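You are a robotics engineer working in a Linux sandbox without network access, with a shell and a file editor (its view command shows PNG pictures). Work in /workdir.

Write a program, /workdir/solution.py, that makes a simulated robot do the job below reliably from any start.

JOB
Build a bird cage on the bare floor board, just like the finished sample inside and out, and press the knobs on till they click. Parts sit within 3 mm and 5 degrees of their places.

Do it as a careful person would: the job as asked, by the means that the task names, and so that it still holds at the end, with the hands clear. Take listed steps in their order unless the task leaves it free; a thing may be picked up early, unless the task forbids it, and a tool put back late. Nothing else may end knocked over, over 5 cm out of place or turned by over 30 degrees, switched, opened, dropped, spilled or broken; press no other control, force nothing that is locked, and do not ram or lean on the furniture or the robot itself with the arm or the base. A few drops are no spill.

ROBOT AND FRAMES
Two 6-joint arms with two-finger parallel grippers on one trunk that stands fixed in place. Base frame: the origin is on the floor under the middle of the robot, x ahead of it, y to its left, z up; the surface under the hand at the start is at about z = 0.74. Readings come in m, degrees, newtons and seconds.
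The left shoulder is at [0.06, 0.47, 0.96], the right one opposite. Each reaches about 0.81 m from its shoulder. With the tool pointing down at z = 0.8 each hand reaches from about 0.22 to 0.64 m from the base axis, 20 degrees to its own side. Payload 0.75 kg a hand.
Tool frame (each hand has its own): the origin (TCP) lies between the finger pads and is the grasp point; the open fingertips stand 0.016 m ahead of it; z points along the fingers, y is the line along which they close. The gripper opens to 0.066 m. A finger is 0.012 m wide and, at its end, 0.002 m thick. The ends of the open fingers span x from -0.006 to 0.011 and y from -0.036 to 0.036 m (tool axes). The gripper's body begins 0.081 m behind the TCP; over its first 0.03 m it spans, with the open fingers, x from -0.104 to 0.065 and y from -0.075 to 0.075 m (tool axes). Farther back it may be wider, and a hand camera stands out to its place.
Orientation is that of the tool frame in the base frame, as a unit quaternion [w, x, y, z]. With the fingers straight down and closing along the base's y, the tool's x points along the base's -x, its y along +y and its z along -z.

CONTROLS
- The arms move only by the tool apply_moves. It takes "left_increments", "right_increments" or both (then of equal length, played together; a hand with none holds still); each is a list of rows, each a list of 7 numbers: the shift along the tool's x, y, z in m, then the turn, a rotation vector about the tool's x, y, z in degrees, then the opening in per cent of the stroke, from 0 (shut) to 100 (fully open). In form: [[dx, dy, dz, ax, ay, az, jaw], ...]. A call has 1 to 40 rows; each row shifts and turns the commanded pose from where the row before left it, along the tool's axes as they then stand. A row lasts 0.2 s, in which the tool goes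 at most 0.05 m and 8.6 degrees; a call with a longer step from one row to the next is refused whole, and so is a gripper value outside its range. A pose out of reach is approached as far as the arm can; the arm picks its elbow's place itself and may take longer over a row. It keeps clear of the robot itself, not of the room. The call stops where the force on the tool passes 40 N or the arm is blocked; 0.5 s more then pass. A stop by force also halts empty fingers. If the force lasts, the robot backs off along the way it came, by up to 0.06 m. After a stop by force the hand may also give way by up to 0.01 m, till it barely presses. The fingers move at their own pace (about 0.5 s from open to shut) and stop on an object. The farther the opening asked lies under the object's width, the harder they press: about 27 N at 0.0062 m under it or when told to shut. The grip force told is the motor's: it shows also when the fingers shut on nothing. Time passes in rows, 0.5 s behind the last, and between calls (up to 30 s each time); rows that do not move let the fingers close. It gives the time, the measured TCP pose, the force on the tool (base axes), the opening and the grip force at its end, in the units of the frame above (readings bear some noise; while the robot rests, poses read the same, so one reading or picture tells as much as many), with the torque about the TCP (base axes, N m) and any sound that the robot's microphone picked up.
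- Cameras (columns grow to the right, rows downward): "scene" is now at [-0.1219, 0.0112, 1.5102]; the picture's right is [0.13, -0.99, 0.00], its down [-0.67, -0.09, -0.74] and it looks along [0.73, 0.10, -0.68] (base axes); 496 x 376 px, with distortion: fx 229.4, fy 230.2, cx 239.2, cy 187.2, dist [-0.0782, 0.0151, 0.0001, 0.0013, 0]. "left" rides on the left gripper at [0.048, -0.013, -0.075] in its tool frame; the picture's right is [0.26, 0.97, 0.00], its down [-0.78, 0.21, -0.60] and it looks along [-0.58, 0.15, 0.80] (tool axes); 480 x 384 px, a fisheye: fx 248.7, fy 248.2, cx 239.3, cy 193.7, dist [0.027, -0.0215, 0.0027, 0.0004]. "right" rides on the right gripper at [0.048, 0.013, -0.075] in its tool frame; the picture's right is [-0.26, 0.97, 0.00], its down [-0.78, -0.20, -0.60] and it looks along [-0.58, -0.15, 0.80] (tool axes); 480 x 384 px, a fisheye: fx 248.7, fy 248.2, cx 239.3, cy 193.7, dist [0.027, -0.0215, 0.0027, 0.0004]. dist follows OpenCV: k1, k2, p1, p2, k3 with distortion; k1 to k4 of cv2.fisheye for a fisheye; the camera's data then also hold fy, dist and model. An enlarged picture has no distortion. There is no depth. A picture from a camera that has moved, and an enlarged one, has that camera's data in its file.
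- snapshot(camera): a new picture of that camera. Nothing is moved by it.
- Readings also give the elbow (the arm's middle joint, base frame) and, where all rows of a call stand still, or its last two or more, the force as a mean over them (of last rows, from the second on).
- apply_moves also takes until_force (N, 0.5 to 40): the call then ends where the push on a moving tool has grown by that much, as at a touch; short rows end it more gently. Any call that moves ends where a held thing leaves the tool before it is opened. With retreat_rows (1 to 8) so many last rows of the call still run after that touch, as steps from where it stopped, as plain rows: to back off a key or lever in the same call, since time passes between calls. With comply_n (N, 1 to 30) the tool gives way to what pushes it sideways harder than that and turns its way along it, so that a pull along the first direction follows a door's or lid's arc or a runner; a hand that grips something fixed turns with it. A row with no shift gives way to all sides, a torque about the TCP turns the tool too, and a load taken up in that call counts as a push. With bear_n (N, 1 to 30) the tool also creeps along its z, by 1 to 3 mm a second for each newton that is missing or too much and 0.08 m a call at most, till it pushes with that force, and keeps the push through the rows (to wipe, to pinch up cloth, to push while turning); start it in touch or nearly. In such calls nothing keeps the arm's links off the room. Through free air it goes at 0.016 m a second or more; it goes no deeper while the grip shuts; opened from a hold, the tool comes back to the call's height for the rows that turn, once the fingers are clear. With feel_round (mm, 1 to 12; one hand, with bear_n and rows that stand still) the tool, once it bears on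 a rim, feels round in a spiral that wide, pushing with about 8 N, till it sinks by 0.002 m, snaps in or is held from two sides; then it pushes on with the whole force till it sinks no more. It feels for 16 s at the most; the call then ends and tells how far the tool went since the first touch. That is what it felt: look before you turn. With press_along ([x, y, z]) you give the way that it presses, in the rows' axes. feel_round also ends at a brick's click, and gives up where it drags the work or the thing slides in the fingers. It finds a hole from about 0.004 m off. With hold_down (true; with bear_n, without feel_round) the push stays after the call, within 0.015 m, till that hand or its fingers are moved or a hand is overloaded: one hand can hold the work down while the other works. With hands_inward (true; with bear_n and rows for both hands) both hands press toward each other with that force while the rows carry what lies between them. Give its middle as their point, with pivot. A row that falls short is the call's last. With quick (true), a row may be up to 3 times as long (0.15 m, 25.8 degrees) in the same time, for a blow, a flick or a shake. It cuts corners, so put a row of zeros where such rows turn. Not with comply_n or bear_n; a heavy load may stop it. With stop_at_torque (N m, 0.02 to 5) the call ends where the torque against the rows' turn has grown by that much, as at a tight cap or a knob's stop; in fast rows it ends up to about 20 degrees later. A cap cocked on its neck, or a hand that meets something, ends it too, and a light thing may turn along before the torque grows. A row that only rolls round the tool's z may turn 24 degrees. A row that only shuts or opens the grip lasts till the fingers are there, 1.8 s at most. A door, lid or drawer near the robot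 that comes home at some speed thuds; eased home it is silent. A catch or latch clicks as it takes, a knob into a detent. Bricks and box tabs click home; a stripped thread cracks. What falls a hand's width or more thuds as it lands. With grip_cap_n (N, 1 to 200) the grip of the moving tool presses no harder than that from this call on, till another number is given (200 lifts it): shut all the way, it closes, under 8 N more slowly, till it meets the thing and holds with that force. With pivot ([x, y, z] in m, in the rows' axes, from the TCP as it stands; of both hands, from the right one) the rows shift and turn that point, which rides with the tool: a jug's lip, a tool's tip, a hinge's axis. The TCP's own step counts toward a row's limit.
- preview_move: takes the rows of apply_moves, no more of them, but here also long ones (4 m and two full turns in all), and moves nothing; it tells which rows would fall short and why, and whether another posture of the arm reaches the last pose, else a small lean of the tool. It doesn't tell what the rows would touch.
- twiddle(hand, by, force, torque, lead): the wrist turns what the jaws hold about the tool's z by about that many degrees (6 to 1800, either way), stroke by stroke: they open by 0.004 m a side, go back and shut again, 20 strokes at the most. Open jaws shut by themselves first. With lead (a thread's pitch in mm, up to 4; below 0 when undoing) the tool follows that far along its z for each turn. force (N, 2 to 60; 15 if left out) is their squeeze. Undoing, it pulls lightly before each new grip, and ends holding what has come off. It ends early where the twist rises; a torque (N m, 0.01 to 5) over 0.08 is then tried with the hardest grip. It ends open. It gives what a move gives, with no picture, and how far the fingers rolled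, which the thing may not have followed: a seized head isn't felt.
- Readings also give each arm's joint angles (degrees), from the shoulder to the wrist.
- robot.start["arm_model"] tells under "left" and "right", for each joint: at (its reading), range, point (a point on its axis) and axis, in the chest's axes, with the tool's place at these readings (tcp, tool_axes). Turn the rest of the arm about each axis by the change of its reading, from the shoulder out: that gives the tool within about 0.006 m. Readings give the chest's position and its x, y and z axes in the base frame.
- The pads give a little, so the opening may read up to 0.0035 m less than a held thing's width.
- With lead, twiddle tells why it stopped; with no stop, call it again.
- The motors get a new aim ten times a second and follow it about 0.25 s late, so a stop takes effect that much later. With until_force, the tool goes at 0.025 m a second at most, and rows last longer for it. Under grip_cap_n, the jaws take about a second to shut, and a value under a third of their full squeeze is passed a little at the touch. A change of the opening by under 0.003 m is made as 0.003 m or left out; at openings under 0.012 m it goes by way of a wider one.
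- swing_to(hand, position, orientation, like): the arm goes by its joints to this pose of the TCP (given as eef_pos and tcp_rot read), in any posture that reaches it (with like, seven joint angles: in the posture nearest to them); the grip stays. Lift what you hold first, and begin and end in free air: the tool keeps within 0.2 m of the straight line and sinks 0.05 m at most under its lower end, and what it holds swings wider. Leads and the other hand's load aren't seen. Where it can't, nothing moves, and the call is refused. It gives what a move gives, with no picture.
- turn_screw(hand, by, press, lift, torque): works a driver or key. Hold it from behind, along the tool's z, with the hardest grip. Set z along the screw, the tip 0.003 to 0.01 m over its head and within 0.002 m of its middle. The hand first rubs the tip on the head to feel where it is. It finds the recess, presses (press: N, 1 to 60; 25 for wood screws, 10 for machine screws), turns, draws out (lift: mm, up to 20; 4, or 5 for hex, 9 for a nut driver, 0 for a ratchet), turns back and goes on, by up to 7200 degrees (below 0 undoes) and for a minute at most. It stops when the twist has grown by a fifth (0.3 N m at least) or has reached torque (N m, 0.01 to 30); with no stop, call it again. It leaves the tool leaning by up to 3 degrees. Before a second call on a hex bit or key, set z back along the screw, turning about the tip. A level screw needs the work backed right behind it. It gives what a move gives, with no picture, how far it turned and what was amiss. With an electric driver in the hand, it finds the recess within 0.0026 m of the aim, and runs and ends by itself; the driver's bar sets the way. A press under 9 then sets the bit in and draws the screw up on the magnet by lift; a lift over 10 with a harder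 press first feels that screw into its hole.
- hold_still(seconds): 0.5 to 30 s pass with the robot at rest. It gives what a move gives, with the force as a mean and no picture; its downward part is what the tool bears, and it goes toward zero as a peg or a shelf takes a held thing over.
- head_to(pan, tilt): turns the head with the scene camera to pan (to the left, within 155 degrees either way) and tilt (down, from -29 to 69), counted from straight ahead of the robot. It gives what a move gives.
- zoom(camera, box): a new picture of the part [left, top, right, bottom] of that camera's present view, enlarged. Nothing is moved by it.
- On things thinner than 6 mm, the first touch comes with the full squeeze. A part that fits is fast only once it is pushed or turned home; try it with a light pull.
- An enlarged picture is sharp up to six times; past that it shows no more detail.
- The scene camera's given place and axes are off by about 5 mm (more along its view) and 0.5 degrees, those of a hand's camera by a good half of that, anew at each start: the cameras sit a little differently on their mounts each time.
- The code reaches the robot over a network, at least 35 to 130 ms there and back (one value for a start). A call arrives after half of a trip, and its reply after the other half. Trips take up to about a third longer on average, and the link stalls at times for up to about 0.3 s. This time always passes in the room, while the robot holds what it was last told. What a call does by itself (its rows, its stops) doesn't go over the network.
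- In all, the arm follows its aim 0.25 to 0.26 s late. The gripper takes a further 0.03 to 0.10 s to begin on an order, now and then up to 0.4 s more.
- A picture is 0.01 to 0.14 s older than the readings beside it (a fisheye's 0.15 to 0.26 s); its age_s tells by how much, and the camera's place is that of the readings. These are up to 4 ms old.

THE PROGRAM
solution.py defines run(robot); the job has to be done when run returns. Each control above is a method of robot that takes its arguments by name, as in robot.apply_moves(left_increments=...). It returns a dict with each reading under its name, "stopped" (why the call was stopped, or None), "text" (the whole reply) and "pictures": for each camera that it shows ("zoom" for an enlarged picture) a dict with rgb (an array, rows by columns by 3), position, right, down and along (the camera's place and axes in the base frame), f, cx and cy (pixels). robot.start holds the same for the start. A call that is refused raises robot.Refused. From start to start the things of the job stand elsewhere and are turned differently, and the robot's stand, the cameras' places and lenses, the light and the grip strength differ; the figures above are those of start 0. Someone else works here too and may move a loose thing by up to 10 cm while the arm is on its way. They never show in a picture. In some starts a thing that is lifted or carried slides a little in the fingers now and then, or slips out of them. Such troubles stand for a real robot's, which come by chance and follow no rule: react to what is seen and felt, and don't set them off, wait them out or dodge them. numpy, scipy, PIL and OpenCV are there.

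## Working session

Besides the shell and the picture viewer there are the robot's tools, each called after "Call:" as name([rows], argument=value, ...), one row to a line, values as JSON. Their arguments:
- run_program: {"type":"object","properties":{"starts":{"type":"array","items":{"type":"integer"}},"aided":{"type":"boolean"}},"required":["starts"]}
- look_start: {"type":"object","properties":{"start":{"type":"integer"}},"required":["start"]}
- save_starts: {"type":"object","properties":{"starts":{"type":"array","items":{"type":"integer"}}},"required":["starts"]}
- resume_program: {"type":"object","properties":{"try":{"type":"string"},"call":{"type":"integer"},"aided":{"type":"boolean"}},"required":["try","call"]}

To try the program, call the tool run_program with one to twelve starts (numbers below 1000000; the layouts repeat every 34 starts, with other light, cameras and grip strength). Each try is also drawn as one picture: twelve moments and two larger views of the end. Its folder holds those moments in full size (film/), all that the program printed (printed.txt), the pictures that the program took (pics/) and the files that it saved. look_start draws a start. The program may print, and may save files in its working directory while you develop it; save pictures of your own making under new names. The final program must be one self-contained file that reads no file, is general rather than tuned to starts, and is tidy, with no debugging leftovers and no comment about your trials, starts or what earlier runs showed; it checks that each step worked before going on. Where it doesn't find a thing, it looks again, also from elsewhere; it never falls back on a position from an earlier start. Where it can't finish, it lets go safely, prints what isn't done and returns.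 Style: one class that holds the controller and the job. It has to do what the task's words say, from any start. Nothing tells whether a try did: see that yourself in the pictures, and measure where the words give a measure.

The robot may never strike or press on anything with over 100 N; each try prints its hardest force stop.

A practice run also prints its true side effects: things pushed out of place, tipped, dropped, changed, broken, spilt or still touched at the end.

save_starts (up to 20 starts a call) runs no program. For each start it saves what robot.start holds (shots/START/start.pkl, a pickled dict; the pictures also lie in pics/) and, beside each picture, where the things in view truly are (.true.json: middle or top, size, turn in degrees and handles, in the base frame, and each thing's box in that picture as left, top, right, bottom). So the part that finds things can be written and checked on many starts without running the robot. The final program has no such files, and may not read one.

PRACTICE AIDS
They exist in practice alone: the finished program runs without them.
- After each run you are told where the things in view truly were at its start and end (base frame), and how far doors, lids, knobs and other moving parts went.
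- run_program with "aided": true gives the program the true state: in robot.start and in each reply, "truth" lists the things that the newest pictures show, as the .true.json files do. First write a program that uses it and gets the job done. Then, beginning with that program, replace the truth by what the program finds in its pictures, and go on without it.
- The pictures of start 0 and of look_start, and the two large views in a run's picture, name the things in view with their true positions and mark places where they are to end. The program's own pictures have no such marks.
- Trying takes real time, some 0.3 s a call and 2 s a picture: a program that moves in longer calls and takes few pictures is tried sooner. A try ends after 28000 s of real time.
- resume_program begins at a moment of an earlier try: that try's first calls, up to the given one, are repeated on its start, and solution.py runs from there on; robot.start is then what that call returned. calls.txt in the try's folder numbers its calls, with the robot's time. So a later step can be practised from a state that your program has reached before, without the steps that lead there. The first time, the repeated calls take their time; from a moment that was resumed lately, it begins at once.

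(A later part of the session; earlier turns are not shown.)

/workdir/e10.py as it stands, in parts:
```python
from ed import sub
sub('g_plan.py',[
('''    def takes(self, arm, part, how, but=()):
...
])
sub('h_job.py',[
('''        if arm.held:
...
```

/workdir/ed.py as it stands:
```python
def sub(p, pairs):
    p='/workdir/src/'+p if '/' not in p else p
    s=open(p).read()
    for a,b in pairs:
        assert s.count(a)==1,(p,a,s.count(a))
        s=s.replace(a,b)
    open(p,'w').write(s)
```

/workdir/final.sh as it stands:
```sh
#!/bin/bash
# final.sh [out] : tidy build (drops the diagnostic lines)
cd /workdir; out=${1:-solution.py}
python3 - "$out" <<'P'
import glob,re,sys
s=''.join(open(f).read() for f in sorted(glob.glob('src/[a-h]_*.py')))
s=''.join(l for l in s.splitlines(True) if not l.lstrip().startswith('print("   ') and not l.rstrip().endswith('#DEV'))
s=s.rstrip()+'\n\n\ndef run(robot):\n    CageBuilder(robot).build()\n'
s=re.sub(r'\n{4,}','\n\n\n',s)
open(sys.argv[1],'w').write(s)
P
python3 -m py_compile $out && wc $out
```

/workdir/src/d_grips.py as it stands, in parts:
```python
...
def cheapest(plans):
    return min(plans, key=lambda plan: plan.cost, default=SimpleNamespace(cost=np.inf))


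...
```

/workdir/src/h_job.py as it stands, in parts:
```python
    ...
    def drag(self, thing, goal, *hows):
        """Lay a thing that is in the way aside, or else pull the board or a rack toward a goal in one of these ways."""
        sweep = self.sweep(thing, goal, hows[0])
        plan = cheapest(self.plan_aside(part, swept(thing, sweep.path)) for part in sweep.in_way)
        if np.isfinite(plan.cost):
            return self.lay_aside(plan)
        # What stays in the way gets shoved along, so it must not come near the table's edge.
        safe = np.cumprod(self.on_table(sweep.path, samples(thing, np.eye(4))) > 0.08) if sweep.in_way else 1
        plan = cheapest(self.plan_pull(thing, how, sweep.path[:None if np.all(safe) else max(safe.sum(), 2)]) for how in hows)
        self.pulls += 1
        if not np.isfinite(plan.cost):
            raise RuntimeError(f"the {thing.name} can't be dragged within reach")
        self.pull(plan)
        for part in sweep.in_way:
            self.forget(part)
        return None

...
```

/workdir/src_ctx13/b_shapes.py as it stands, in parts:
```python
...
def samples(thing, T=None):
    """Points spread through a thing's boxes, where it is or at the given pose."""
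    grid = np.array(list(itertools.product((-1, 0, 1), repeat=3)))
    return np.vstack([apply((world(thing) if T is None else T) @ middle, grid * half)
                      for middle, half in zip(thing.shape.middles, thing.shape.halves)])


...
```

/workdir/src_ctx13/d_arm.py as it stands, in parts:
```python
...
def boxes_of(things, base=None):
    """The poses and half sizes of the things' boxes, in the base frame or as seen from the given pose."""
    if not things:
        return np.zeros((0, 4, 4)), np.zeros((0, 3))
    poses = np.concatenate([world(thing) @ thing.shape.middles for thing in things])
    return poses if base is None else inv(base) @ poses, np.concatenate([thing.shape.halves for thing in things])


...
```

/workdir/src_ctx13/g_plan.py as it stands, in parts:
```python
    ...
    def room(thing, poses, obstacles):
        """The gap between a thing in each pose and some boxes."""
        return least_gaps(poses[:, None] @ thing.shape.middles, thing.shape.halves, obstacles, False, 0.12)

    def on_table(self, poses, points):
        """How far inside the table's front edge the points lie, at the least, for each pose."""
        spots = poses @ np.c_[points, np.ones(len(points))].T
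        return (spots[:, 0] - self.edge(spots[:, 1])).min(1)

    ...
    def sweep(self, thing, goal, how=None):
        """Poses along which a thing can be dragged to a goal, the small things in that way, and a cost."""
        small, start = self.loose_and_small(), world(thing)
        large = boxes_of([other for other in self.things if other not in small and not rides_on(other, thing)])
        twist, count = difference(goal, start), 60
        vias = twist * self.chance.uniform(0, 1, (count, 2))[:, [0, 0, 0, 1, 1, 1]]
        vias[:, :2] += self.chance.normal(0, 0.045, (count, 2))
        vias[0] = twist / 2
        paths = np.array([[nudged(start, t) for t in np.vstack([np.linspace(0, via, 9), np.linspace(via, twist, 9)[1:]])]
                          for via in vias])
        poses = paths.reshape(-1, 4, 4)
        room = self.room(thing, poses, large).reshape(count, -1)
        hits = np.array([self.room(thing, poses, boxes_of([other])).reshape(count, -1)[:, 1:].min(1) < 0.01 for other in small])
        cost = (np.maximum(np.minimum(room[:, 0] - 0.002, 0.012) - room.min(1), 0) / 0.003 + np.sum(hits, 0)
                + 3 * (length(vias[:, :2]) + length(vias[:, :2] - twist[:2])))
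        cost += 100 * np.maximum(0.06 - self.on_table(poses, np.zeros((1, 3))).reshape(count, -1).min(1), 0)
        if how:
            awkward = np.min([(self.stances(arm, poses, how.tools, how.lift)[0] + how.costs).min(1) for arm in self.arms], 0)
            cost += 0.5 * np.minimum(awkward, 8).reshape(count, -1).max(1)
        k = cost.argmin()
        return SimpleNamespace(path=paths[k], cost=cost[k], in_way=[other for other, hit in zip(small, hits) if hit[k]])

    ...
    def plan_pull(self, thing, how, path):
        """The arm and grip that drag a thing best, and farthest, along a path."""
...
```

View /workdir/m.png

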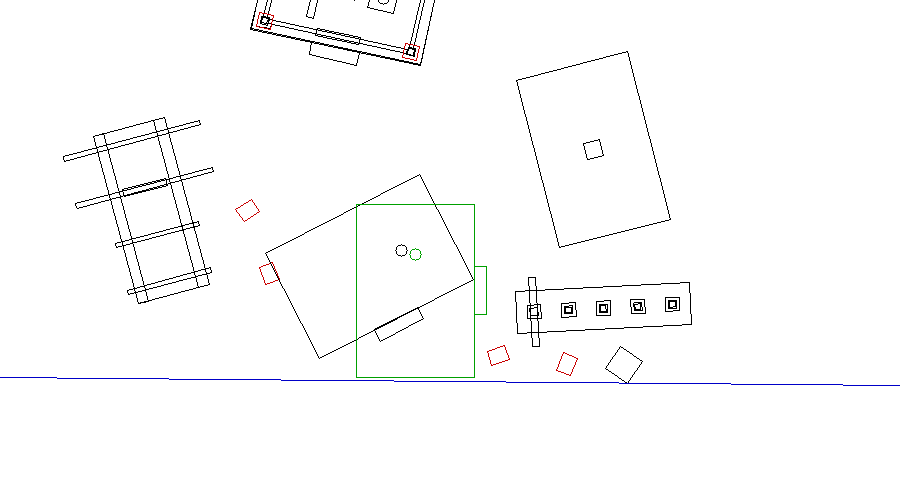

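```bash
cd /workdir && python3 - <<'E'
from ed import sub
sub('g_plan.py',[("""        hits = np.array([self.room(thing, poses, boxes_of([other])).reshape(count, -1)[:, 1:].min(1) < 0.01 for other in small])
""","""        gaps = [self.room(thing, poses, boxes_of([other])).reshape(count, -1) for other in small]
        hits = np.array([(gap.min(1) < np.minimum(gap[:, 0] - 0.001, 0.01)) | (gap[:, -1] < 0.01) for gap in gaps])
""")])
sub('h_job.py',[("""        safe = np.cumprod(self.on_table(sweep.path, samples(thing, np.eye(4))) > 0.08) if sweep.in_way else 1
        plan = cheapest(self.plan_pull(thing, how, sweep.path[:None if np.all(safe) else max(safe.sum(), 2)]) for how in hows)
""","""        margin = 0.08 - 0.015 * max(self.setbacks - 2, 0) if sweep.in_way else -np.inf
        path = sweep.path[:max(np.cumprod(self.on_table(sweep.path, samples(thing, np.eye(4))) > margin).sum(), 2)]
        # Under bare fingertips the board slips and turns, so it is drawn only part of the way.
        plan = cheapest(self.plan_pull(thing, how, path[:10] if how.by_tips else path) for how in hows)
""")])
E
./mk.sh ck214.pkl 12
```

```text
(no output)
```

Call:
resume_program(try="055_start214", call=48)

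```text
start 214: the program ran to its end; ended at 539 s after 218 calls; force stops 0; side effects: none; picture: runs/058_start214/film.png
truly, at the start (base frame, m): cage floor board middle [0.551, 0.069, 0.75], turned -89.0 degrees; cage post middle [0.45, -0.169, 0.84], turned -87.0 degrees; cage post middle [0.452, -0.219, 0.84], turned -87.0 degrees; cage post middle [0.455, -0.269, 0.84], turned -87.0 degrees; cage post middle [0.458, -0.319, 0.84], turned -87.0 degrees; short cage wall middle [0.489, 0.406, 0.822], turned -75.0 degrees; short cage wall middle [0.557, 0.424, 0.822], turned -75.0 degrees; cage door wall middle [0.625, 0.442, 0.822], turned -75.0 degrees; long cage wall middle [0.692, 0.461, 0.822], turned -75.0 degrees; bird perch middle [0.447, -0.12, 0.788], turned -87.0 degrees; seed cup middle [0.371, -0.249, 0.756], turned 102.0 degrees; cage roof middle [0.681, -0.204, 0.76], turned 15.0 degrees; corner knob middle [0.592, 0.294, 0.75], turned -61.0 degrees; corner knob middle [0.376, -0.169, 0.75], turned -22.0 degrees; corner knob middle [0.384, -0.068, 0.75], turned -72.0 degrees; corner knob middle [0.501, 0.262, 0.75], turned 20.0 degrees
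truly, at the end (base frame, m): cage floor board middle [0.498, 0.051, 0.75], turned -46.0 degrees; cage post middle [0.479, 0.182, 0.84], turned 45.0 degrees; cage post middle [0.452, -0.219, 0.84], turned -87.0 degrees; cage post middle [0.455, -0.269, 0.84], turned -87.0 degrees; cage post middle [0.628, 0.026, 0.84], turned -134.0 degrees; short cage wall middle [0.489, 0.406, 0.822], turned -75.0 degrees; short cage wall middle [0.557, 0.424, 0.822], turned -75.0 degrees; cage door wall middle [0.625, 0.442, 0.822], turned -75.0 degrees; long cage wall middle [0.692, 0.461, 0.822], turned -75.0 degrees; bird perch middle [0.447, -0.12, 0.788], turned -87.0 degrees; seed cup middle [0.54, 0.019, 0.762], turned 90.0 degrees; cage roof middle [0.681, -0.204, 0.76], turned 15.0 degrees; corner knob middle [0.592, 0.294, 0.75], turned -61.0 degrees; corner knob middle [0.376, -0.169, 0.75], turned -22.0 degrees; corner knob middle [0.384, -0.068, 0.75], turned -72.0 degrees; corner knob middle [0.501, 0.262, 0.75], turned 20.0 degrees
0.74/917 post 2/postR:0.90/458 all 0.70 strain 1.8 moved [-0.14  0.    0.19] [ 0.03  0.01 -0.04] 0.4s
  [103@251] match scene+left+right+scene+left ok post 5/postR:0.58/730 all 0.57 strain 1.2 moved [0.53 0.09 0.77] [ 0.06 -0.15 -0.4 ] 0.2s
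  [104@251] match scene+left+right+scene+left ok post 5/postR:0.58/712 board:0.75/916 post 2/postR:0.90/458 all 0.70 strain 1.8 moved [-0.15  0.03  0.19] [ 0.05  0.02 -0.05] 0.3s
   plug off -7.6 [0.55 0.58 5.4 ] [-0.01 -0.13 -0.23] tool [ 0.23 -0.59 -0.59]
  [105@257] match scene+left+right ok post 5/postR:0.82/614 board:0.84/486 post 2/postR:0.91/272 all 0.81 strain 1.0 moved [-0.2  -0.43  0.01] [-0.07 -0.05  0.65] 0.2s
END 3 clicked 0 fails 2 cpu 123
```

```bash
cd /workdir && grep "^==\|^the\|^no \|^there\|^END\|pulled\|best_of.*board" runs/058_start214/printed.txt | cut -c1-170
```

```text
  [31@46] best_of scene board n=10 worth 98.15 at [610.66  24.34 750.  ] -89 0.4s
== @47 t=82 pull board left cost 31.9 tilt 30 width 36 to [512.94  87.52] -89
   pulled [11.85 -7.71 19.34] [10.7, -8.3, 2.5]
  [34@61] best_of scene+left board n=9 worth 0.00 at [504.81  83.98 750.  ] -91 0.8s
  [35@66] best_of scene board n=10 worth 102.27 at [562.84  77.22 750.  ] -82 0.4s
== @67 t=171 pull board left cost 3.5 tilt 30 width 30 to [489.53  77.16] -82
   pulled [15.2  5.9 14.9] [10.5, -7.7, 0.6]
  [38@81] best_of scene+left board n=9 worth 138.40 at [510.66  83.62 750.  ] -90 0.9s
== @84 t=202 pull board left cost 1.8 tilt 30 width 30 to [439.66  83.67] -90
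   pulled [15.85  4.92 10.06] [11.8, -10.5, -3.2]
  [40@95] best_of scene board n=9 worth 129.09 at [435.25  88.12 750.  ] -91 0.5s
== @98 t=228 pull board right cost 6.2 tilt 30 width 55 to [498.06  76.78] -55
   pulled [-0.01  1.02 -0.46] [-10.0, -8.1, 4.8]
  [42@111] best_of scene board n=9 worth 173.96 at [491.22  72.11 750.  ] -55 0.5s
== @114 t=260 pull board right cost 13.1 tilt 30 width 55 to [496.3   73.82] -49
   pulled [0.42 0.2  0.03] [-3.7, -3.7, 4.6]
  [44@125] best_of scene board n=9 worth 180.58 at [489.16  66.89 750.  ] -48 0.6s
the board can't be dragged within reach
the board can't be dragged within reach
== @135 t=303 pull board left cost 1.9 tilt 30 width 30 to [480.  50.] -48
   pulled [20.75 16.75  9.48] [-12.3, 19.4, 13.2]
  [46@148] best_of scene+left board n=9 worth 243.78 at [493.49  59.65 750.  ] -48 0.8s
== @151 t=332 pull board left cost 2.7 tilt 30 width 30 to [500.  50.] -48
   pulled [ 9.59  4.76 10.22] [-17.2, 15.8, 12.0]
  [48@164] best_of scene+left board n=9 worth 288.05 at [500.9   47.77 750.  ] -46 0.9s
== @167 t=376 fit cup right cost 4.0 tilt 45 to [543.31  16.37 746.  ]
== @194 t=424 fit post 2/postR left cost 2.9 tilt 75 to [482.87 180.43 760.  ]
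== @223 t=479 fit post 5/postR right cost 2.8 tilt 60 to [630.36  22.   760.  ]
END 3 clicked 0 fails 2 cpu 123
```

```bash
cd /workdir && ./final.sh && python3 lint.py solution.py; cp solution.py final_059.py; rm -rf src_ctx13b; cp -r src src_ctx13b; md5sum solution.py; diff final_055.py solution.py; awk 'length>130' solution.py | wc -l
```

```text
  2512  16901 139079 solution.py
unused top ['run']
unused methods ['__init__']
unread attrs set()
leaning unused {'azimuth', 'point'}
wall_handlings unused {'azimuth'}
self undefined set()
c0268a115b8421d1159f963a82a84030  solution.py
962a963,966
>     # Where no hand gets at the recess, spread fingertips that bear on the board's top draw it nearer.
>     "pressed board": handling("board", 36, -4, [(x, side * y, 2) for x, y in ((-80, 40), (0, 55), (80, 40)) for side in (1, -1)],
>                               range(0, 360, 30), range(0, 46, 15), lambda point, azimuth, tilt: 15 + (tilt / 35) ** 2,
>                               by_tips=True),
1859c1863,1864
<         hits = np.array([self.room(thing, poses, boxes_of([other])).reshape(count, -1)[:, 1:].min(1) < 0.01 for other in small])
---
>         gaps = [self.room(thing, poses, boxes_of([other])).reshape(count, -1) for other in small]
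>         hits = np.array([(gap.min(1) < np.minimum(gap[:, 0] - 0.001, 0.01)) | (gap[:, -1] < 0.01) for gap in gaps])
2125,2126c2130,2131
<         hooked = plan.how.opening < plan.how.width
<         self.set_jaws(arm, plan.how.width + 0.008 if hooked else 0)
---
>         spread = plan.how.opening < plan.how.width
>         self.set_jaws(arm, plan.how.width + 0.008 if spread else 0)
2128c2133,2134
<         tools = shift(z=-0.009 * hooked) @ plan.path @ grip  # a hook has to bear down, or it rides out of the recess
---
>         bearing = shift(z=-spread * (0.022 if plan.how.by_tips else 0.009))  # fingers that don't pinch have to bear down
>         tools = bearing @ plan.path @ grip
2130c2136
<         self.slide(arm, shift(z=-0.009 * hooked) @ world(arm.tool), *tools, pace=0.4, touching=True)
---
>         self.slide(arm, bearing @ world(arm.tool), *tools, pace=0.4, touching=True)
2142,2144c2148,2150
<     def drag(self, thing, how, goal):
<         """Lay a thing that is in the way aside, or else pull the board or a rack toward a goal."""
<         sweep = self.sweep(thing, goal, how)
---
>     def drag(self, thing, goal, *hows):
>         """Lay a thing that is in the way aside, or else pull the board or a rack toward a goal in one of these ways."""
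>         sweep = self.sweep(thing, goal, hows[0])
2149,2150c2155,2158
<         safe = np.cumprod(self.on_table(sweep.path, samples(thing, np.eye(4))) > 0.08) if sweep.in_way else 1
<         plan = self.plan_pull(thing, how, sweep.path[:None if np.all(safe) else max(safe.sum(), 2)])
---
>         margin = 0.08 - 0.015 * max(self.setbacks - 2, 0) if sweep.in_way else -np.inf
>         path = sweep.path[:max(np.cumprod(self.on_table(sweep.path, samples(thing, np.eye(4))) > margin).sum(), 2)]
>         # Under bare fingertips the board slips and turns, so it is drawn only part of the way.
>         plan = cheapest(self.plan_pull(thing, how, path[:10] if how.by_tips else path) for how in hows)
2165c2173
<             self.drag(self.board, HANDLING["board"], self.site)
---
>             self.drag(self.board, self.site, HANDLING["board"])
2167c2175
<             self.drag(self.board, HANDLING["hooked board"], nearer)
---
>             self.drag(self.board, nearer, HANDLING["hooked board"], HANDLING["pressed board"])
2400c2408
<                 return self.drag(rack, HANDLING[rack.kind], rack.home)
---
>                 return self.drag(rack, rack.home, HANDLING[rack.kind])
2436c2444
<                     return self.drag(rack, HANDLING[rack.kind], nearer)
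---
>                     return self.drag(rack, nearer, HANDLING[rack.kind])
0
```

Call:
run_program(starts=[220,221,222,223,224,225,226,227,228,229,230,231])

```text
start 220: the program ran to its end; ended at 1457 s after 921 calls; force stops 0; side effects: none; picture: runs/059_start220/film.png
truly, at the start (base frame, m): cage floor board middle [0.496, 0.026, 0.75], turned 55.0 degrees; cage post middle [0.336, -0.28, 0.84], turned -89.0 degrees; cage post middle [0.337, -0.33, 0.84], turned -89.0 degrees; cage post middle [0.338, -0.38, 0.84], turned -89.0 degrees; cage post middle [0.339, -0.43, 0.84], turned -89.0 degrees; short cage wall middle [0.445, 0.341, 0.822], turned -98.0 degrees; short cage wall middle [0.514, 0.332, 0.822], turned -98.0 degrees; cage door wall middle [0.583, 0.322, 0.822], turned -98.0 degrees; long cage wall middle [0.653, 0.312, 0.822], turned -98.0 degrees; bird perch middle [0.336, -0.23, 0.788], turned -89.0 degrees; seed cup middle [0.424, -0.25, 0.756], turned 101.0 degrees; cage roof middle [0.598, -0.333, 0.76], turned -62.0 degrees; corner knob middle [0.349, 0.215, 0.75], turned 114.0 degrees; corner knob middle [0.288, 0.144, 0.75], turned 88.0 degrees; corner knob middle [0.302, -0.141, 0.75], turned 64.0 degrees; corner knob middle [0.285, 0.075, 0.75], turned -127.0 degrees
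truly, at the end (base frame, m): cage floor board middle [0.411, 0.044, 0.75], turned 76.0 degrees; cage post middle [0.363, 0.168, 0.84], turned 76.0 degrees; cage post middle [0.495, 0.134, 0.84], turned 76.0 degrees; cage post middle [0.31, -0.042, 0.84], turned 165.0 degrees; cage post middle [0.441, -0.075, 0.841], turned -13.0 degrees; short cage wall middle [0.376, -0.059, 0.834], turned -14.0 degrees; short cage wall middle [0.429, 0.151, 0.834], turned -14.0 degrees; cage door wall middle [0.468, 0.03, 0.834], turned -104.0 degrees; long cage wall middle [0.336, 0.063, 0.834], turned -105.0 degrees; bird perch middle [0.391, 0.002, 0.788], turned 76.0 degrees; seed cup middle [0.415, 0.097, 0.762], turned -46.0 degrees; cage roof middle [0.402, 0.047, 0.931], turned -104.0 degrees; corner knob middle [0.363, 0.168, 0.932], turned 163.0 degrees; corner knob middle [0.495, 0.134, 0.932], turned 102.0 degrees; corner knob middle [0.441, -0.075, 0.932], turned -64.0 degrees; corner knob middle [0.31, -0.042, 0.932], turned -168.0 degrees
the knob 2 has moved
the short wall 1 of the wall rack isn't seen in the fingers
The cage is built.

start 221: the program ran to its end; ended at 1344 s after 938 calls; force stops 0; side effects: none; picture: runs/059_start221/film.png
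truly, at the start (base frame, m): cage floor board middle [0.537, 0.082, 0.75], turned 176.0 degrees; cage post middle [0.4, -0.205, 0.84], turned -90.0 degrees; cage post middle [0.4, -0.255, 0.84], turned -90.0 degrees; cage post middle [0.4, -0.305, 0.84], turned -90.0 degrees; cage post middle [0.4, -0.355, 0.84], turned -90.0 degrees; short cage wall middle [0.428, 0.45, 0.822], turned -120.0 degrees; short cage wall middle [0.488, 0.415, 0.822], turned -120.0 degrees; cage door wall middle [0.549, 0.381, 0.822], turned -120.0 degrees; long cage wall middle [0.61, 0.346, 0.822], turned -120.0 degrees; bird perch middle [0.4, -0.155, 0.788], turned -90.0 degrees; seed cup middle [0.355, 0.019, 0.756], turned -82.0 degrees; cage roof middle [0.662, -0.323, 0.76], turned 85.0 degrees; corner knob middle [0.336, 0.363, 0.75], turned -28.0 degrees; corner knob middle [0.377, -0.069, 0.75], turned -154.0 degrees; corner knob middle [0.574, -0.055, 0.75], turned 87.0 degrees; corner knob middle [0.329, -0.269, 0.75], turned -65.0 degrees
truly, at the end (base frame, m): cage floor board middle [0.394, 0.026, 0.75], turned 90.0 degrees; cage post middle [0.318, 0.135, 0.84], turned 90.0 degrees; cage post middle [0.452, -0.082, 0.84], turned -93.0 degrees; cage post middle [0.316, -0.082, 0.841], turned -90.0 degrees; cage post middle [0.454, 0.134, 0.841], turned 90.0 degrees; short cage wall middle [0.384, -0.082, 0.834], turned 180.0 degrees; short cage wall middle [0.386, 0.134, 0.834], turned 180.0 degrees; cage door wall middle [0.453, 0.026, 0.834], turned 90.0 degrees; long cage wall middle [0.317, 0.027, 0.834], turned 90.0 degrees; bird perch middle [0.385, -0.019, 0.788], turned -90.0 degrees; seed cup middle [0.385, 0.077, 0.762], turned -146.0 degrees; cage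 roof middle [0.385, 0.026, 0.931], turned 90.0 degrees; corner knob middle [0.318, 0.135, 0.932], turned -166.0 degrees; corner knob middle [0.452, -0.082, 0.932], turned -93.0 degrees; corner knob middle [0.454, 0.134, 0.932], turned -120.0 degrees; corner knob middle [0.316, -0.082, 0.932], turned -108.0 degrees
the short wall 1 of the wall rack has slid in the fingers
The cage is built.

start 222: the program ran to its end; ended at 1287 s after 844 calls; force stops 0; side effects: none; picture: runs/059_start222/film.png
truly, at the start (base frame, m): cage floor board middle [0.546, 0.041, 0.75], turned -138.0 degrees; cage post middle [0.398, -0.239, 0.84], turned -94.0 degrees; cage post middle [0.395, -0.289, 0.84], turned -94.0 degrees; cage post middle [0.392, -0.339, 0.84], turned -94.0 degrees; cage post middle [0.389, -0.389, 0.84], turned -94.0 degrees; short cage wall middle [0.361, 0.378, 0.822], turned -94.0 degrees; short cage wall middle [0.431, 0.373, 0.822], turned -94.0 degrees; cage door wall middle [0.501, 0.368, 0.822], turned -94.0 degrees; long cage wall middle [0.571, 0.364, 0.822], turned -94.0 degrees; bird perch middle [0.401, -0.189, 0.788], turned -94.0 degrees; seed cup middle [0.318, -0.277, 0.756], turned -75.0 degrees; cage roof middle [0.631, -0.315, 0.76], turned -179.0 degrees; corner knob middle [0.491, 0.234, 0.75], turned -178.0 degrees; corner knob middle [0.357, -0.008, 0.75], turned 135.0 degrees; corner knob middle [0.337, 0.188, 0.75], turned 80.0 degrees; corner knob middle [0.432, 0.258, 0.75], turned 87.0 degrees
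truly, at the end (base frame, m): cage floor board middle [0.386, 0.031, 0.75], turned 93.0 degrees; cage post middle [0.303, 0.134, 0.84], turned 93.0 degrees; cage post middle [0.451, -0.074, 0.84], turned -89.0 degrees; cage post middle [0.315, -0.082, 0.84], turned -87.0 degrees; cage post middle [0.439, 0.142, 0.84], turned 93.0 degrees; short cage wall middle [0.383, -0.077, 0.834], turned 3.0 degrees; short cage wall middle [0.371, 0.138, 0.834], turned 3.0 degrees; cage door wall middle [0.446, 0.034, 0.834], turned -87.0 degrees; long cage wall middle [0.309, 0.026, 0.834], turned -87.0 degrees; bird perch middle [0.379, -0.015, 0.788], turned -87.0 degrees; seed cup middle [0.374, 0.082, 0.762], turned 21.0 degrees; cage roof middle [0.377, 0.03, 0.93], turned -87.0 degrees; corner knob middle [0.439, 0.142, 0.932], turned 66.0 degrees; corner knob middle [0.451, -0.074, 0.932], turned -56.0 degrees; corner knob middle [0.303, 0.134, 0.932], turned -162.0 degrees; corner knob middle [0.315, -0.082, 0.932], turned 171.0 degrees
the door wall 3 of the wall rack doesn't go into its grooves
The cage is built.

start 223: the program ran to its end; ended at 1255 s after 874 calls; force stops 0; side effects: none; picture: runs/059_start223/film.png
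truly, at the start (base frame, m): cage floor board middle [0.498, -0.045, 0.75], turned 177.0 degrees; cage post middle [0.316, -0.247, 0.84], turned -80.0 degrees; cage post middle [0.324, -0.297, 0.84], turned -80.0 degrees; cage post middle [0.333, -0.346, 0.84], turned -80.0 degrees; cage post middle [0.341, -0.395, 0.84], turned -80.0 degrees; short cage wall middle [0.356, 0.262, 0.822], turned -83.0 degrees; short cage wall middle [0.425, 0.271, 0.822], turned -83.0 degrees; cage door wall middle [0.495, 0.28, 0.822], turned -83.0 degrees; long cage wall middle [0.564, 0.289, 0.822], turned -83.0 degrees; bird perch middle [0.307, -0.198, 0.788], turned -80.0 degrees; seed cup middle [0.314, -0.055, 0.756], turned 138.0 degrees; cage roof middle [0.586, -0.395, 0.76], turned -11.0 degrees; corner knob middle [0.381, 0.101, 0.75], turned -159.0 degrees; corner knob middle [0.491, -0.201, 0.75], turned -127.0 degrees; corner knob middle [0.32, 0.124, 0.75], turned 80.0 degrees; corner knob middle [0.328, 0.063, 0.75], turned -73.0 degrees
truly, at the end (base frame, m): cage floor board middle [0.388, 0.083, 0.75], turned 165.0 degrees; cage post middle [0.298, 0.168, 0.84], turned 75.0 degrees; cage post middle [0.507, 0.112, 0.84], turned 75.0 degrees; cage post middle [0.264, 0.036, 0.84], turned -15.0 degrees; cage post middle [0.473, -0.019, 0.84], turned 167.0 degrees; short cage wall middle [0.281, 0.101, 0.834], turned -105.0 degrees; short cage wall middle [0.49, 0.046, 0.834], turned -105.0 degrees; cage door wall middle [0.403, 0.139, 0.834], turned -15.0 degrees; long cage wall middle [0.368, 0.008, 0.834], turned -15.0 degrees; bird perch middle [0.43, 0.063, 0.788], turned 165.0 degrees; seed cup middle [0.335, 0.087, 0.762], turned 147.0 degrees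; cage roof middle [0.385, 0.074, 0.931], turned -15.0 degrees; corner knob middle [0.298, 0.168, 0.932], turned 88.0 degrees; corner knob middle [0.473, -0.019, 0.932], turned -70.0 degrees; corner knob middle [0.264, 0.036, 0.932], turned -175.0 degrees; corner knob middle [0.507, 0.112, 0.932], turned 64.0 degrees
the knob 2 isn't where it was
The cage is built.

start 224: the program ran to its end; ended at 1301 s after 927 calls; force stops 0; side effects: none; picture: runs/059_start224/film.png
truly, at the start (base frame, m): cage floor board middle [0.485, -0.044, 0.75], turned -3.0 degrees; cage post middle [0.39, -0.247, 0.84], turned -97.0 degrees; cage post middle [0.384, -0.297, 0.84], turned -97.0 degrees; cage post middle [0.378, -0.347, 0.84], turned -97.0 degrees; cage post middle [0.372, -0.396, 0.84], turned -97.0 degrees; short cage wall middle [0.449, 0.355, 0.822], turned -102.0 degrees; short cage wall middle [0.518, 0.34, 0.822], turned -102.0 degrees; cage door wall middle [0.586, 0.325, 0.822], turned -102.0 degrees; long cage wall middle [0.654, 0.31, 0.822], turned -102.0 degrees; bird perch middle [0.396, -0.198, 0.788], turned -97.0 degrees; seed cup middle [0.445, 0.151, 0.756], turned 100.0 degrees; cage roof middle [0.576, -0.423, 0.76], turned 3.0 degrees; corner knob middle [0.373, 0.347, 0.75], turned 104.0 degrees; corner knob middle [0.516, 0.109, 0.75], turned 168.0 degrees; corner knob middle [0.517, 0.194, 0.75], turned -8.0 degrees; corner knob middle [0.323, -0.015, 0.75], turned -164.0 degrees
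truly, at the end (base frame, m): cage floor board middle [0.433, 0.01, 0.75], turned -30.0 degrees; cage post middle [0.565, 0.023, 0.84], turned 60.0 degrees; cage post middle [0.377, 0.131, 0.84], turned 60.0 degrees; cage post middle [0.31, 0.013, 0.84], turned -29.0 degrees; cage post middle [0.498, -0.095, 0.84], turned -119.0 degrees; short cage wall middle [0.531, -0.036, 0.834], turned 60.0 degrees; short cage wall middle [0.343, 0.072, 0.834], turned -120.0 degrees; cage door wall middle [0.404, -0.041, 0.834], turned -29.0 degrees; long cage wall middle [0.47, 0.077, 0.834], turned -30.0 degrees; bird perch middle [0.399, 0.04, 0.788], turned -30.0 degrees; seed cup middle [0.483, -0.008, 0.762], turned 10.0 degrees; cage roof middle [0.437, 0.018, 0.93], turned -30.0 degrees; corner knob middle [0.498, -0.095, 0.932], turned 130.0 degrees; corner knob middle [0.565, 0.023, 0.932], turned 142.0 degrees; corner knob middle [0.377, 0.131, 0.932], turned 125.0 degrees; corner knob middle [0.31, 0.013, 0.932], turned 144.0 degrees
the board isn't where it was
the short wall 1 of the wall rack has moved
the knob 4 has moved
The cage is built.

start 225: the program ran to its end; ended at 1209 s after 847 calls; force stops 0; side effects: none; picture: runs/059_start225/film.png
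truly, at the start (base frame, m): cage floor board middle [0.495, 0.043, 0.75], turned 162.0 degrees; cage post middle [0.329, -0.293, 0.84], turned -74.0 degrees; cage post middle [0.342, -0.341, 0.84], turned -74.0 degrees; cage post middle [0.356, -0.389, 0.84], turned -74.0 degrees; cage post middle [0.369, -0.438, 0.84], turned -74.0 degrees; short cage wall middle [0.378, 0.328, 0.822], turned -90.0 degrees; short cage wall middle [0.448, 0.328, 0.822], turned -90.0 degrees; cage door wall middle [0.518, 0.328, 0.822], turned -90.0 degrees; long cage wall middle [0.588, 0.327, 0.822], turned -90.0 degrees; bird perch middle [0.315, -0.245, 0.788], turned -74.0 degrees; seed cup middle [0.442, -0.145, 0.756], turned -105.0 degrees; cage roof middle [0.58, -0.386, 0.76], turned -129.0 degrees; corner knob middle [0.301, 0.005, 0.75], turned 134.0 degrees; corner knob middle [0.291, 0.104, 0.75], turned -175.0 degrees; corner knob middle [0.288, -0.045, 0.75], turned 30.0 degrees; corner knob middle [0.52, -0.136, 0.75], turned 107.0 degrees
truly, at the end (base frame, m): cage floor board middle [0.38, 0.083, 0.75], turned 164.0 degrees; cage post middle [0.292, 0.169, 0.84], turned 75.0 degrees; cage post middle [0.5, 0.111, 0.84], turned 74.0 degrees; cage post middle [0.255, 0.038, 0.84], turned -16.0 degrees; cage post middle [0.463, -0.02, 0.84], turned -16.0 degrees; short cage wall middle [0.273, 0.103, 0.834], turned -106.0 degrees; short cage wall middle [0.481, 0.045, 0.834], turned -106.0 degrees; cage door wall middle [0.396, 0.14, 0.834], turned -16.0 degrees; long cage wall middle [0.359, 0.009, 0.834], turned -16.0 degrees; bird perch middle [0.421, 0.062, 0.788], turned 164.0 degrees; seed cup middle [0.328, 0.089, 0.762], turned -77.0 degrees;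 cage roof middle [0.378, 0.075, 0.93], turned -16.0 degrees; corner knob middle [0.292, 0.169, 0.932], turned -115.0 degrees; corner knob middle [0.5, 0.111, 0.932], turned 104.0 degrees; corner knob middle [0.255, 0.038, 0.932], turned -154.0 degrees; corner knob middle [0.463, -0.02, 0.932], turned -81.0 degrees
the door wall 3 of the wall rack has slipped out of the fingers
The cage is built.

start 226: the program ran to its end; ended at 1196 s after 817 calls; force stops 0; side effects: none; picture: runs/059_start226/film.png
truly, at the start (base frame, m): cage floor board middle [0.576, 0.051, 0.75], turned -175.0 degrees; cage post middle [0.435, -0.207, 0.84], turned -95.0 degrees; cage post middle [0.431, -0.257, 0.84], turned -95.0 degrees; cage post middle [0.426, -0.307, 0.84], turned -95.0 degrees; cage post middle [0.422, -0.357, 0.84], turned -95.0 degrees; short cage wall middle [0.431, 0.355, 0.822], turned -96.0 degrees; short cage wall middle [0.501, 0.347, 0.822], turned -96.0 degrees; cage door wall middle [0.57, 0.34, 0.822], turned -96.0 degrees; long cage wall middle [0.64, 0.332, 0.822], turned -96.0 degrees; bird perch middle [0.439, -0.158, 0.788], turned -95.0 degrees; seed cup middle [0.378, -0.033, 0.756], turned -117.0 degrees; cage roof middle [0.655, -0.171, 0.76], turned 2.0 degrees; corner knob middle [0.471, 0.21, 0.75], turned 47.0 degrees; corner knob middle [0.38, 0.146, 0.75], turned 31.0 degrees; corner knob middle [0.591, 0.186, 0.75], turned -151.0 degrees; corner knob middle [0.355, -0.191, 0.75], turned 85.0 degrees
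truly, at the end (base frame, m): cage floor board middle [0.388, 0.025, 0.75], turned 92.0 degrees; cage post middle [0.307, 0.131, 0.84], turned 92.0 degrees; cage post middle [0.45, -0.081, 0.84], turned 1.0 degrees; cage post middle [0.314, -0.085, 0.84], turned -88.0 degrees; cage post middle [0.443, 0.135, 0.84], turned 92.0 degrees; short cage wall middle [0.382, -0.083, 0.834], turned 2.0 degrees; short cage wall middle [0.375, 0.133, 0.834], turned 2.0 degrees; cage door wall middle [0.447, 0.027, 0.834], turned -88.0 degrees; long cage wall middle [0.311, 0.023, 0.834], turned -88.0 degrees; bird perch middle [0.38, -0.02, 0.788], turned -88.0 degrees; seed cup middle [0.376, 0.078, 0.762], turned -179.0 degrees; cage roof middle [0.378, 0.025, 0.93], turned 92.0 degrees; corner knob middle [0.307, 0.131, 0.932], turned -151.0 degrees; corner knob middle [0.314, -0.085, 0.932], turned 145.0 degrees; corner knob middle [0.443, 0.135, 0.932], turned 50.0 degrees; corner knob middle [0.45, -0.081, 0.932], turned -53.0 degrees
the post 4 of the post rack has slid in the fingers
the knob 4 isn't where it was
The cage is built.

start 227: the program ran to its end; ended at 1311 s after 887 calls; force stops 0; side effects: none; picture: runs/059_start227/film.png
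truly, at the start (base frame, m): cage floor board middle [0.555, 0.064, 0.75], turned 87.0 degrees; cage post middle [0.383, -0.224, 0.84], turned -83.0 degrees; cage post middle [0.389, -0.274, 0.84], turned -83.0 degrees; cage post middle [0.396, -0.324, 0.84], turned -83.0 degrees; cage post middle [0.402, -0.373, 0.84], turned -83.0 degrees; short cage wall middle [0.423, 0.388, 0.822], turned -86.0 degrees; short cage wall middle [0.493, 0.393, 0.822], turned -86.0 degrees; cage door wall middle [0.562, 0.398, 0.822], turned -86.0 degrees; long cage wall middle [0.632, 0.403, 0.822], turned -86.0 degrees; bird perch middle [0.376, -0.175, 0.788], turned -83.0 degrees; seed cup middle [0.409, 0.028, 0.756], turned 42.0 degrees; cage roof middle [0.605, -0.247, 0.76], turned -25.0 degrees; corner knob middle [0.381, 0.212, 0.75], turned -174.0 degrees; corner knob middle [0.384, 0.147, 0.75], turned -134.0 degrees; corner knob middle [0.32, 0.184, 0.75], turned 89.0 degrees; corner knob middle [0.361, 0.091, 0.75], turned 87.0 degrees
truly, at the end (base frame, m): cage floor board middle [0.404, 0.027, 0.75], turned 76.0 degrees; cage post middle [0.356, 0.151, 0.84], turned 76.0 degrees; cage post middle [0.489, 0.117, 0.84], turned 76.0 degrees; cage post middle [0.303, -0.058, 0.84], turned -104.0 degrees; cage post middle [0.435, -0.092, 0.84], turned -15.0 degrees; short cage wall middle [0.369, -0.075, 0.834], turned 166.0 degrees; short cage wall middle [0.423, 0.134, 0.834], turned -14.0 degrees; cage door wall middle [0.462, 0.013, 0.834], turned -104.0 degrees; long cage wall middle [0.33, 0.047, 0.834], turned -104.0 degrees; bird perch middle [0.384, -0.014, 0.788], turned -104.0 degrees; seed cup middle [0.409, 0.079, 0.762], turned 111.0 degrees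; cage roof middle [0.396, 0.029, 0.93], turned 76.0 degrees; corner knob middle [0.435, -0.092, 0.932], turned 122.0 degrees; corner knob middle [0.303, -0.058, 0.932], turned 161.0 degrees; corner knob middle [0.489, 0.117, 0.932], turned 52.0 degrees; corner knob middle [0.356, 0.151, 0.932], turned 37.0 degrees
The cage is built.

start 228: the program ran to its end; ended at 1338 s after 860 calls; force stops 0; side effects: none; picture: runs/059_start228/film.png
truly, at the start (base frame, m): cage floor board middle [0.501, -0.005, 0.75], turned 179.0 degrees; cage post middle [0.345, -0.202, 0.84], turned -90.0 degrees; cage post middle [0.345, -0.252, 0.84], turned -90.0 degrees; cage post middle [0.345, -0.302, 0.84], turned -90.0 degrees; cage post middle [0.345, -0.352, 0.84], turned -90.0 degrees; short cage wall middle [0.417, 0.343, 0.822], turned -77.0 degrees; short cage wall middle [0.485, 0.359, 0.822], turned -77.0 degrees; cage door wall middle [0.554, 0.375, 0.822], turned -77.0 degrees; long cage wall middle [0.622, 0.39, 0.822], turned -77.0 degrees; bird perch middle [0.345, -0.152, 0.788], turned -90.0 degrees; seed cup middle [0.329, 0.053, 0.756], turned -162.0 degrees; cage roof middle [0.594, -0.416, 0.76], turned -78.0 degrees; corner knob middle [0.46, 0.15, 0.75], turned 121.0 degrees; corner knob middle [0.582, 0.204, 0.75], turned -133.0 degrees; corner knob middle [0.348, 0.188, 0.75], turned 119.0 degrees; corner knob middle [0.519, -0.15, 0.75], turned 61.0 degrees
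truly, at the end (base frame, m): cage floor board middle [0.407, 0.067, 0.75], turned -179.0 degrees; cage post middle [0.514, 0.128, 0.84], turned -88.0 degrees; cage post middle [0.517, -0.008, 0.84], turned 91.0 degrees; cage post middle [0.301, -0.011, 0.84], turned -89.0 degrees; cage post middle [0.298, 0.124, 0.84], turned -89.0 degrees; short cage wall middle [0.515, 0.06, 0.834], turned 91.0 degrees; short cage wall middle [0.299, 0.057, 0.834], turned -89.0 degrees; cage door wall middle [0.406, 0.126, 0.834], turned 1.0 degrees; long cage wall middle [0.408, -0.01, 0.834], turned 1.0 degrees; bird perch middle [0.452, 0.059, 0.788], turned -179.0 degrees; seed cup middle [0.354, 0.058, 0.762], turned 165.0 degrees; cage roof middle [0.407, 0.058, 0.93], turned 1.0 degrees; corner knob middle [0.298, 0.124, 0.932], turned -174.0 degrees; corner knob middle [0.514, 0.128, 0.932], turned 115.0 degrees; corner knob middle [0.517, -0.008, 0.932], turned 102.0 degrees; corner knob middle [0.301, -0.011, 0.932], turned -100.0 degrees
the cup isn't where it was
the long wall 4 of the wall rack has slipped out of the fingers
The cage is built.

start 229: the program ran to its end; ended at 1391 s after 885 calls; force stops 0; side effects: none; picture: runs/059_start229/film.png
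truly, at the start (base frame, m): cage floor board middle [0.63, 0.111, 0.75], turned -94.0 degrees; cage post middle [0.47, -0.112, 0.84], turned -90.0 degrees; cage post middle [0.469, -0.162, 0.84], turned -90.0 degrees; cage post middle [0.469, -0.212, 0.84], turned -90.0 degrees; cage post middle [0.469, -0.262, 0.84], turned -90.0 degrees; short cage wall middle [0.486, 0.366, 0.822], turned -63.0 degrees; short cage wall middle [0.548, 0.398, 0.822], turned -63.0 degrees; cage door wall middle [0.61, 0.43, 0.822], turned -63.0 degrees; long cage wall middle [0.672, 0.462, 0.822], turned -63.0 degrees; bird perch middle [0.47, -0.062, 0.788], turned -90.0 degrees; seed cup middle [0.419, 0.042, 0.756], turned 80.0 degrees; cage roof middle [0.685, -0.259, 0.76], turned 95.0 degrees; corner knob middle [0.46, 0.181, 0.75], turned -170.0 degrees; corner knob middle [0.478, 0.126, 0.75], turned 159.0 degrees; corner knob middle [0.366, 0.298, 0.75], turned -26.0 degrees; corner knob middle [0.385, -0.165, 0.75], turned 24.0 degrees
truly, at the end (base frame, m): cage floor board middle [0.414, 0.127, 0.75], turned -90.0 degrees; cage post middle [0.491, 0.235, 0.84], turned -1.0 degrees; cage post middle [0.354, 0.019, 0.84], turned 0.0 degrees; cage post middle [0.491, 0.019, 0.841], turned -91.0 degrees; cage post middle [0.355, 0.235, 0.841], turned -90.0 degrees; short cage wall middle [0.423, 0.019, 0.834], turned 180.0 degrees; short cage wall middle [0.424, 0.235, 0.834], turned 0.0 degrees; cage door wall middle [0.355, 0.127, 0.834], turned -90.0 degrees; long cage wall middle [0.491, 0.127, 0.834], turned -90.0 degrees; bird perch middle [0.423, 0.172, 0.788], turned -90.0 degrees; seed cup middle [0.423, 0.075, 0.762], turned 90.0 degrees; cage roof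 middle [0.422, 0.127, 0.931], turned 90.0 degrees; corner knob middle [0.354, 0.019, 0.932], turned -155.0 degrees; corner knob middle [0.491, 0.235, 0.932], turned 53.0 degrees; corner knob middle [0.355, 0.235, 0.932], turned 102.0 degrees; corner knob middle [0.491, 0.019, 0.932], turned -73.0 degrees
The cage is built.

start 230: the program ran to its end; ended at 1366 s after 946 calls; force stops 0; side effects: none; picture: runs/059_start230/film.png
truly, at the start (base frame, m): cage floor board middle [0.559, 0.026, 0.75], turned -90.0 degrees; cage post middle [0.405, -0.198, 0.84], turned -88.0 degrees; cage post middle [0.406, -0.248, 0.84], turned -88.0 degrees; cage post middle [0.408, -0.298, 0.84], turned -88.0 degrees; cage post middle [0.41, -0.348, 0.84], turned -88.0 degrees; short cage wall middle [0.444, 0.37, 0.822], turned -98.0 degrees; short cage wall middle [0.513, 0.36, 0.822], turned -98.0 degrees; cage door wall middle [0.583, 0.35, 0.822], turned -98.0 degrees; long cage wall middle [0.652, 0.34, 0.822], turned -98.0 degrees; bird perch middle [0.403, -0.148, 0.788], turned -88.0 degrees; seed cup middle [0.337, -0.006, 0.756], turned -138.0 degrees; cage roof middle [0.62, -0.315, 0.76], turned 58.0 degrees; corner knob middle [0.496, 0.199, 0.75], turned -175.0 degrees; corner knob middle [0.694, 0.173, 0.75], turned 38.0 degrees; corner knob middle [0.427, 0.092, 0.75], turned 92.0 degrees; corner knob middle [0.377, 0.091, 0.75], turned -32.0 degrees
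truly, at the end (base frame, m): cage floor board middle [0.39, 0.047, 0.75], turned -106.0 degrees; cage post middle [0.434, -0.078, 0.84], turned -16.0 degrees; cage post middle [0.303, -0.04, 0.84], turned 164.0 degrees; cage post middle [0.362, 0.168, 0.841], turned 74.0 degrees; cage post middle [0.493, 0.13, 0.84], turned -106.0 degrees; short cage wall middle [0.368, -0.058, 0.834], turned 164.0 degrees; short cage wall middle [0.428, 0.149, 0.834], turned -16.0 degrees; cage door wall middle [0.333, 0.064, 0.834], turned -106.0 degrees; long cage wall middle [0.464, 0.026, 0.834], turned -106.0 degrees; bird perch middle [0.411, 0.088, 0.788], turned -106.0 degrees; seed cup middle [0.385, -0.005, 0.762], turned -165.0 degrees; cage roof middle [0.398, 0.045, 0.931], turned 74.0 degrees; corner knob middle [0.434, -0.078, 0.932], turned 170.0 degrees; corner knob middle [0.303, -0.04, 0.932], turned -153.0 degrees; corner knob middle [0.493, 0.13, 0.932], turned 98.0 degrees; corner knob middle [0.362, 0.168, 0.932], turned 35.0 degrees
the board isn't where it was
The cage is built.

start 231: the program ran to its end; ended at 1243 s after 809 calls; force stops 0; side effects: none; picture: runs/059_start231/film.png
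truly, at the start (base frame, m): cage floor board middle [0.53, 0.007, 0.75], turned -175.0 degrees; cage post middle [0.368, -0.277, 0.84], turned -95.0 degrees; cage post middle [0.364, -0.327, 0.84], turned -95.0 degrees; cage post middle [0.36, -0.377, 0.84], turned -95.0 degrees; cage post middle [0.356, -0.426, 0.84], turned -95.0 degrees; short cage wall middle [0.408, 0.335, 0.822], turned -91.0 degrees; short cage wall middle [0.478, 0.334, 0.822], turned -91.0 degrees; cage door wall middle [0.548, 0.334, 0.822], turned -91.0 degrees; long cage wall middle [0.618, 0.333, 0.822], turned -91.0 degrees; bird perch middle [0.372, -0.227, 0.788], turned -95.0 degrees; seed cup middle [0.347, -0.105, 0.756], turned 47.0 degrees; cage roof middle [0.608, -0.32, 0.76], turned -86.0 degrees; corner knob middle [0.282, 0.311, 0.75], turned 176.0 degrees; corner knob middle [0.535, 0.199, 0.75], turned -26.0 degrees; corner knob middle [0.389, 0.175, 0.75], turned -90.0 degrees; corner knob middle [0.279, -0.296, 0.75], turned -19.0 degrees
truly, at the end (base frame, m): cage floor board middle [0.375, 0.036, 0.75], turned 180.0 degrees; cage post middle [0.483, -0.041, 0.84], turned 0.0 degrees; cage post middle [0.267, -0.04, 0.841], turned 180.0 degrees; cage post middle [0.267, 0.096, 0.84], turned 0.0 degrees; cage post middle [0.483, 0.095, 0.84], turned -91.0 degrees; short cage wall middle [0.483, 0.027, 0.834], turned 90.0 degrees; short cage wall middle [0.267, 0.028, 0.834], turned -90.0 degrees; cage door wall middle [0.375, 0.096, 0.834], turned 0.0 degrees; long cage wall middle [0.376, -0.041, 0.834], turned 0.0 degrees; bird perch middle [0.42, 0.027, 0.788], turned 0.0 degrees; seed cup middle [0.323, 0.028, 0.762], turned 110.0 degrees; cage roof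 middle [0.375, 0.028, 0.931], turned 0.0 degrees; corner knob middle [0.267, -0.04, 0.932], turned 174.0 degrees; corner knob middle [0.267, 0.096, 0.932], turned 138.0 degrees; corner knob middle [0.483, 0.095, 0.932], turned 49.0 degrees; corner knob middle [0.483, -0.041, 0.932], turned -71.0 degrees
The cage is built.
```

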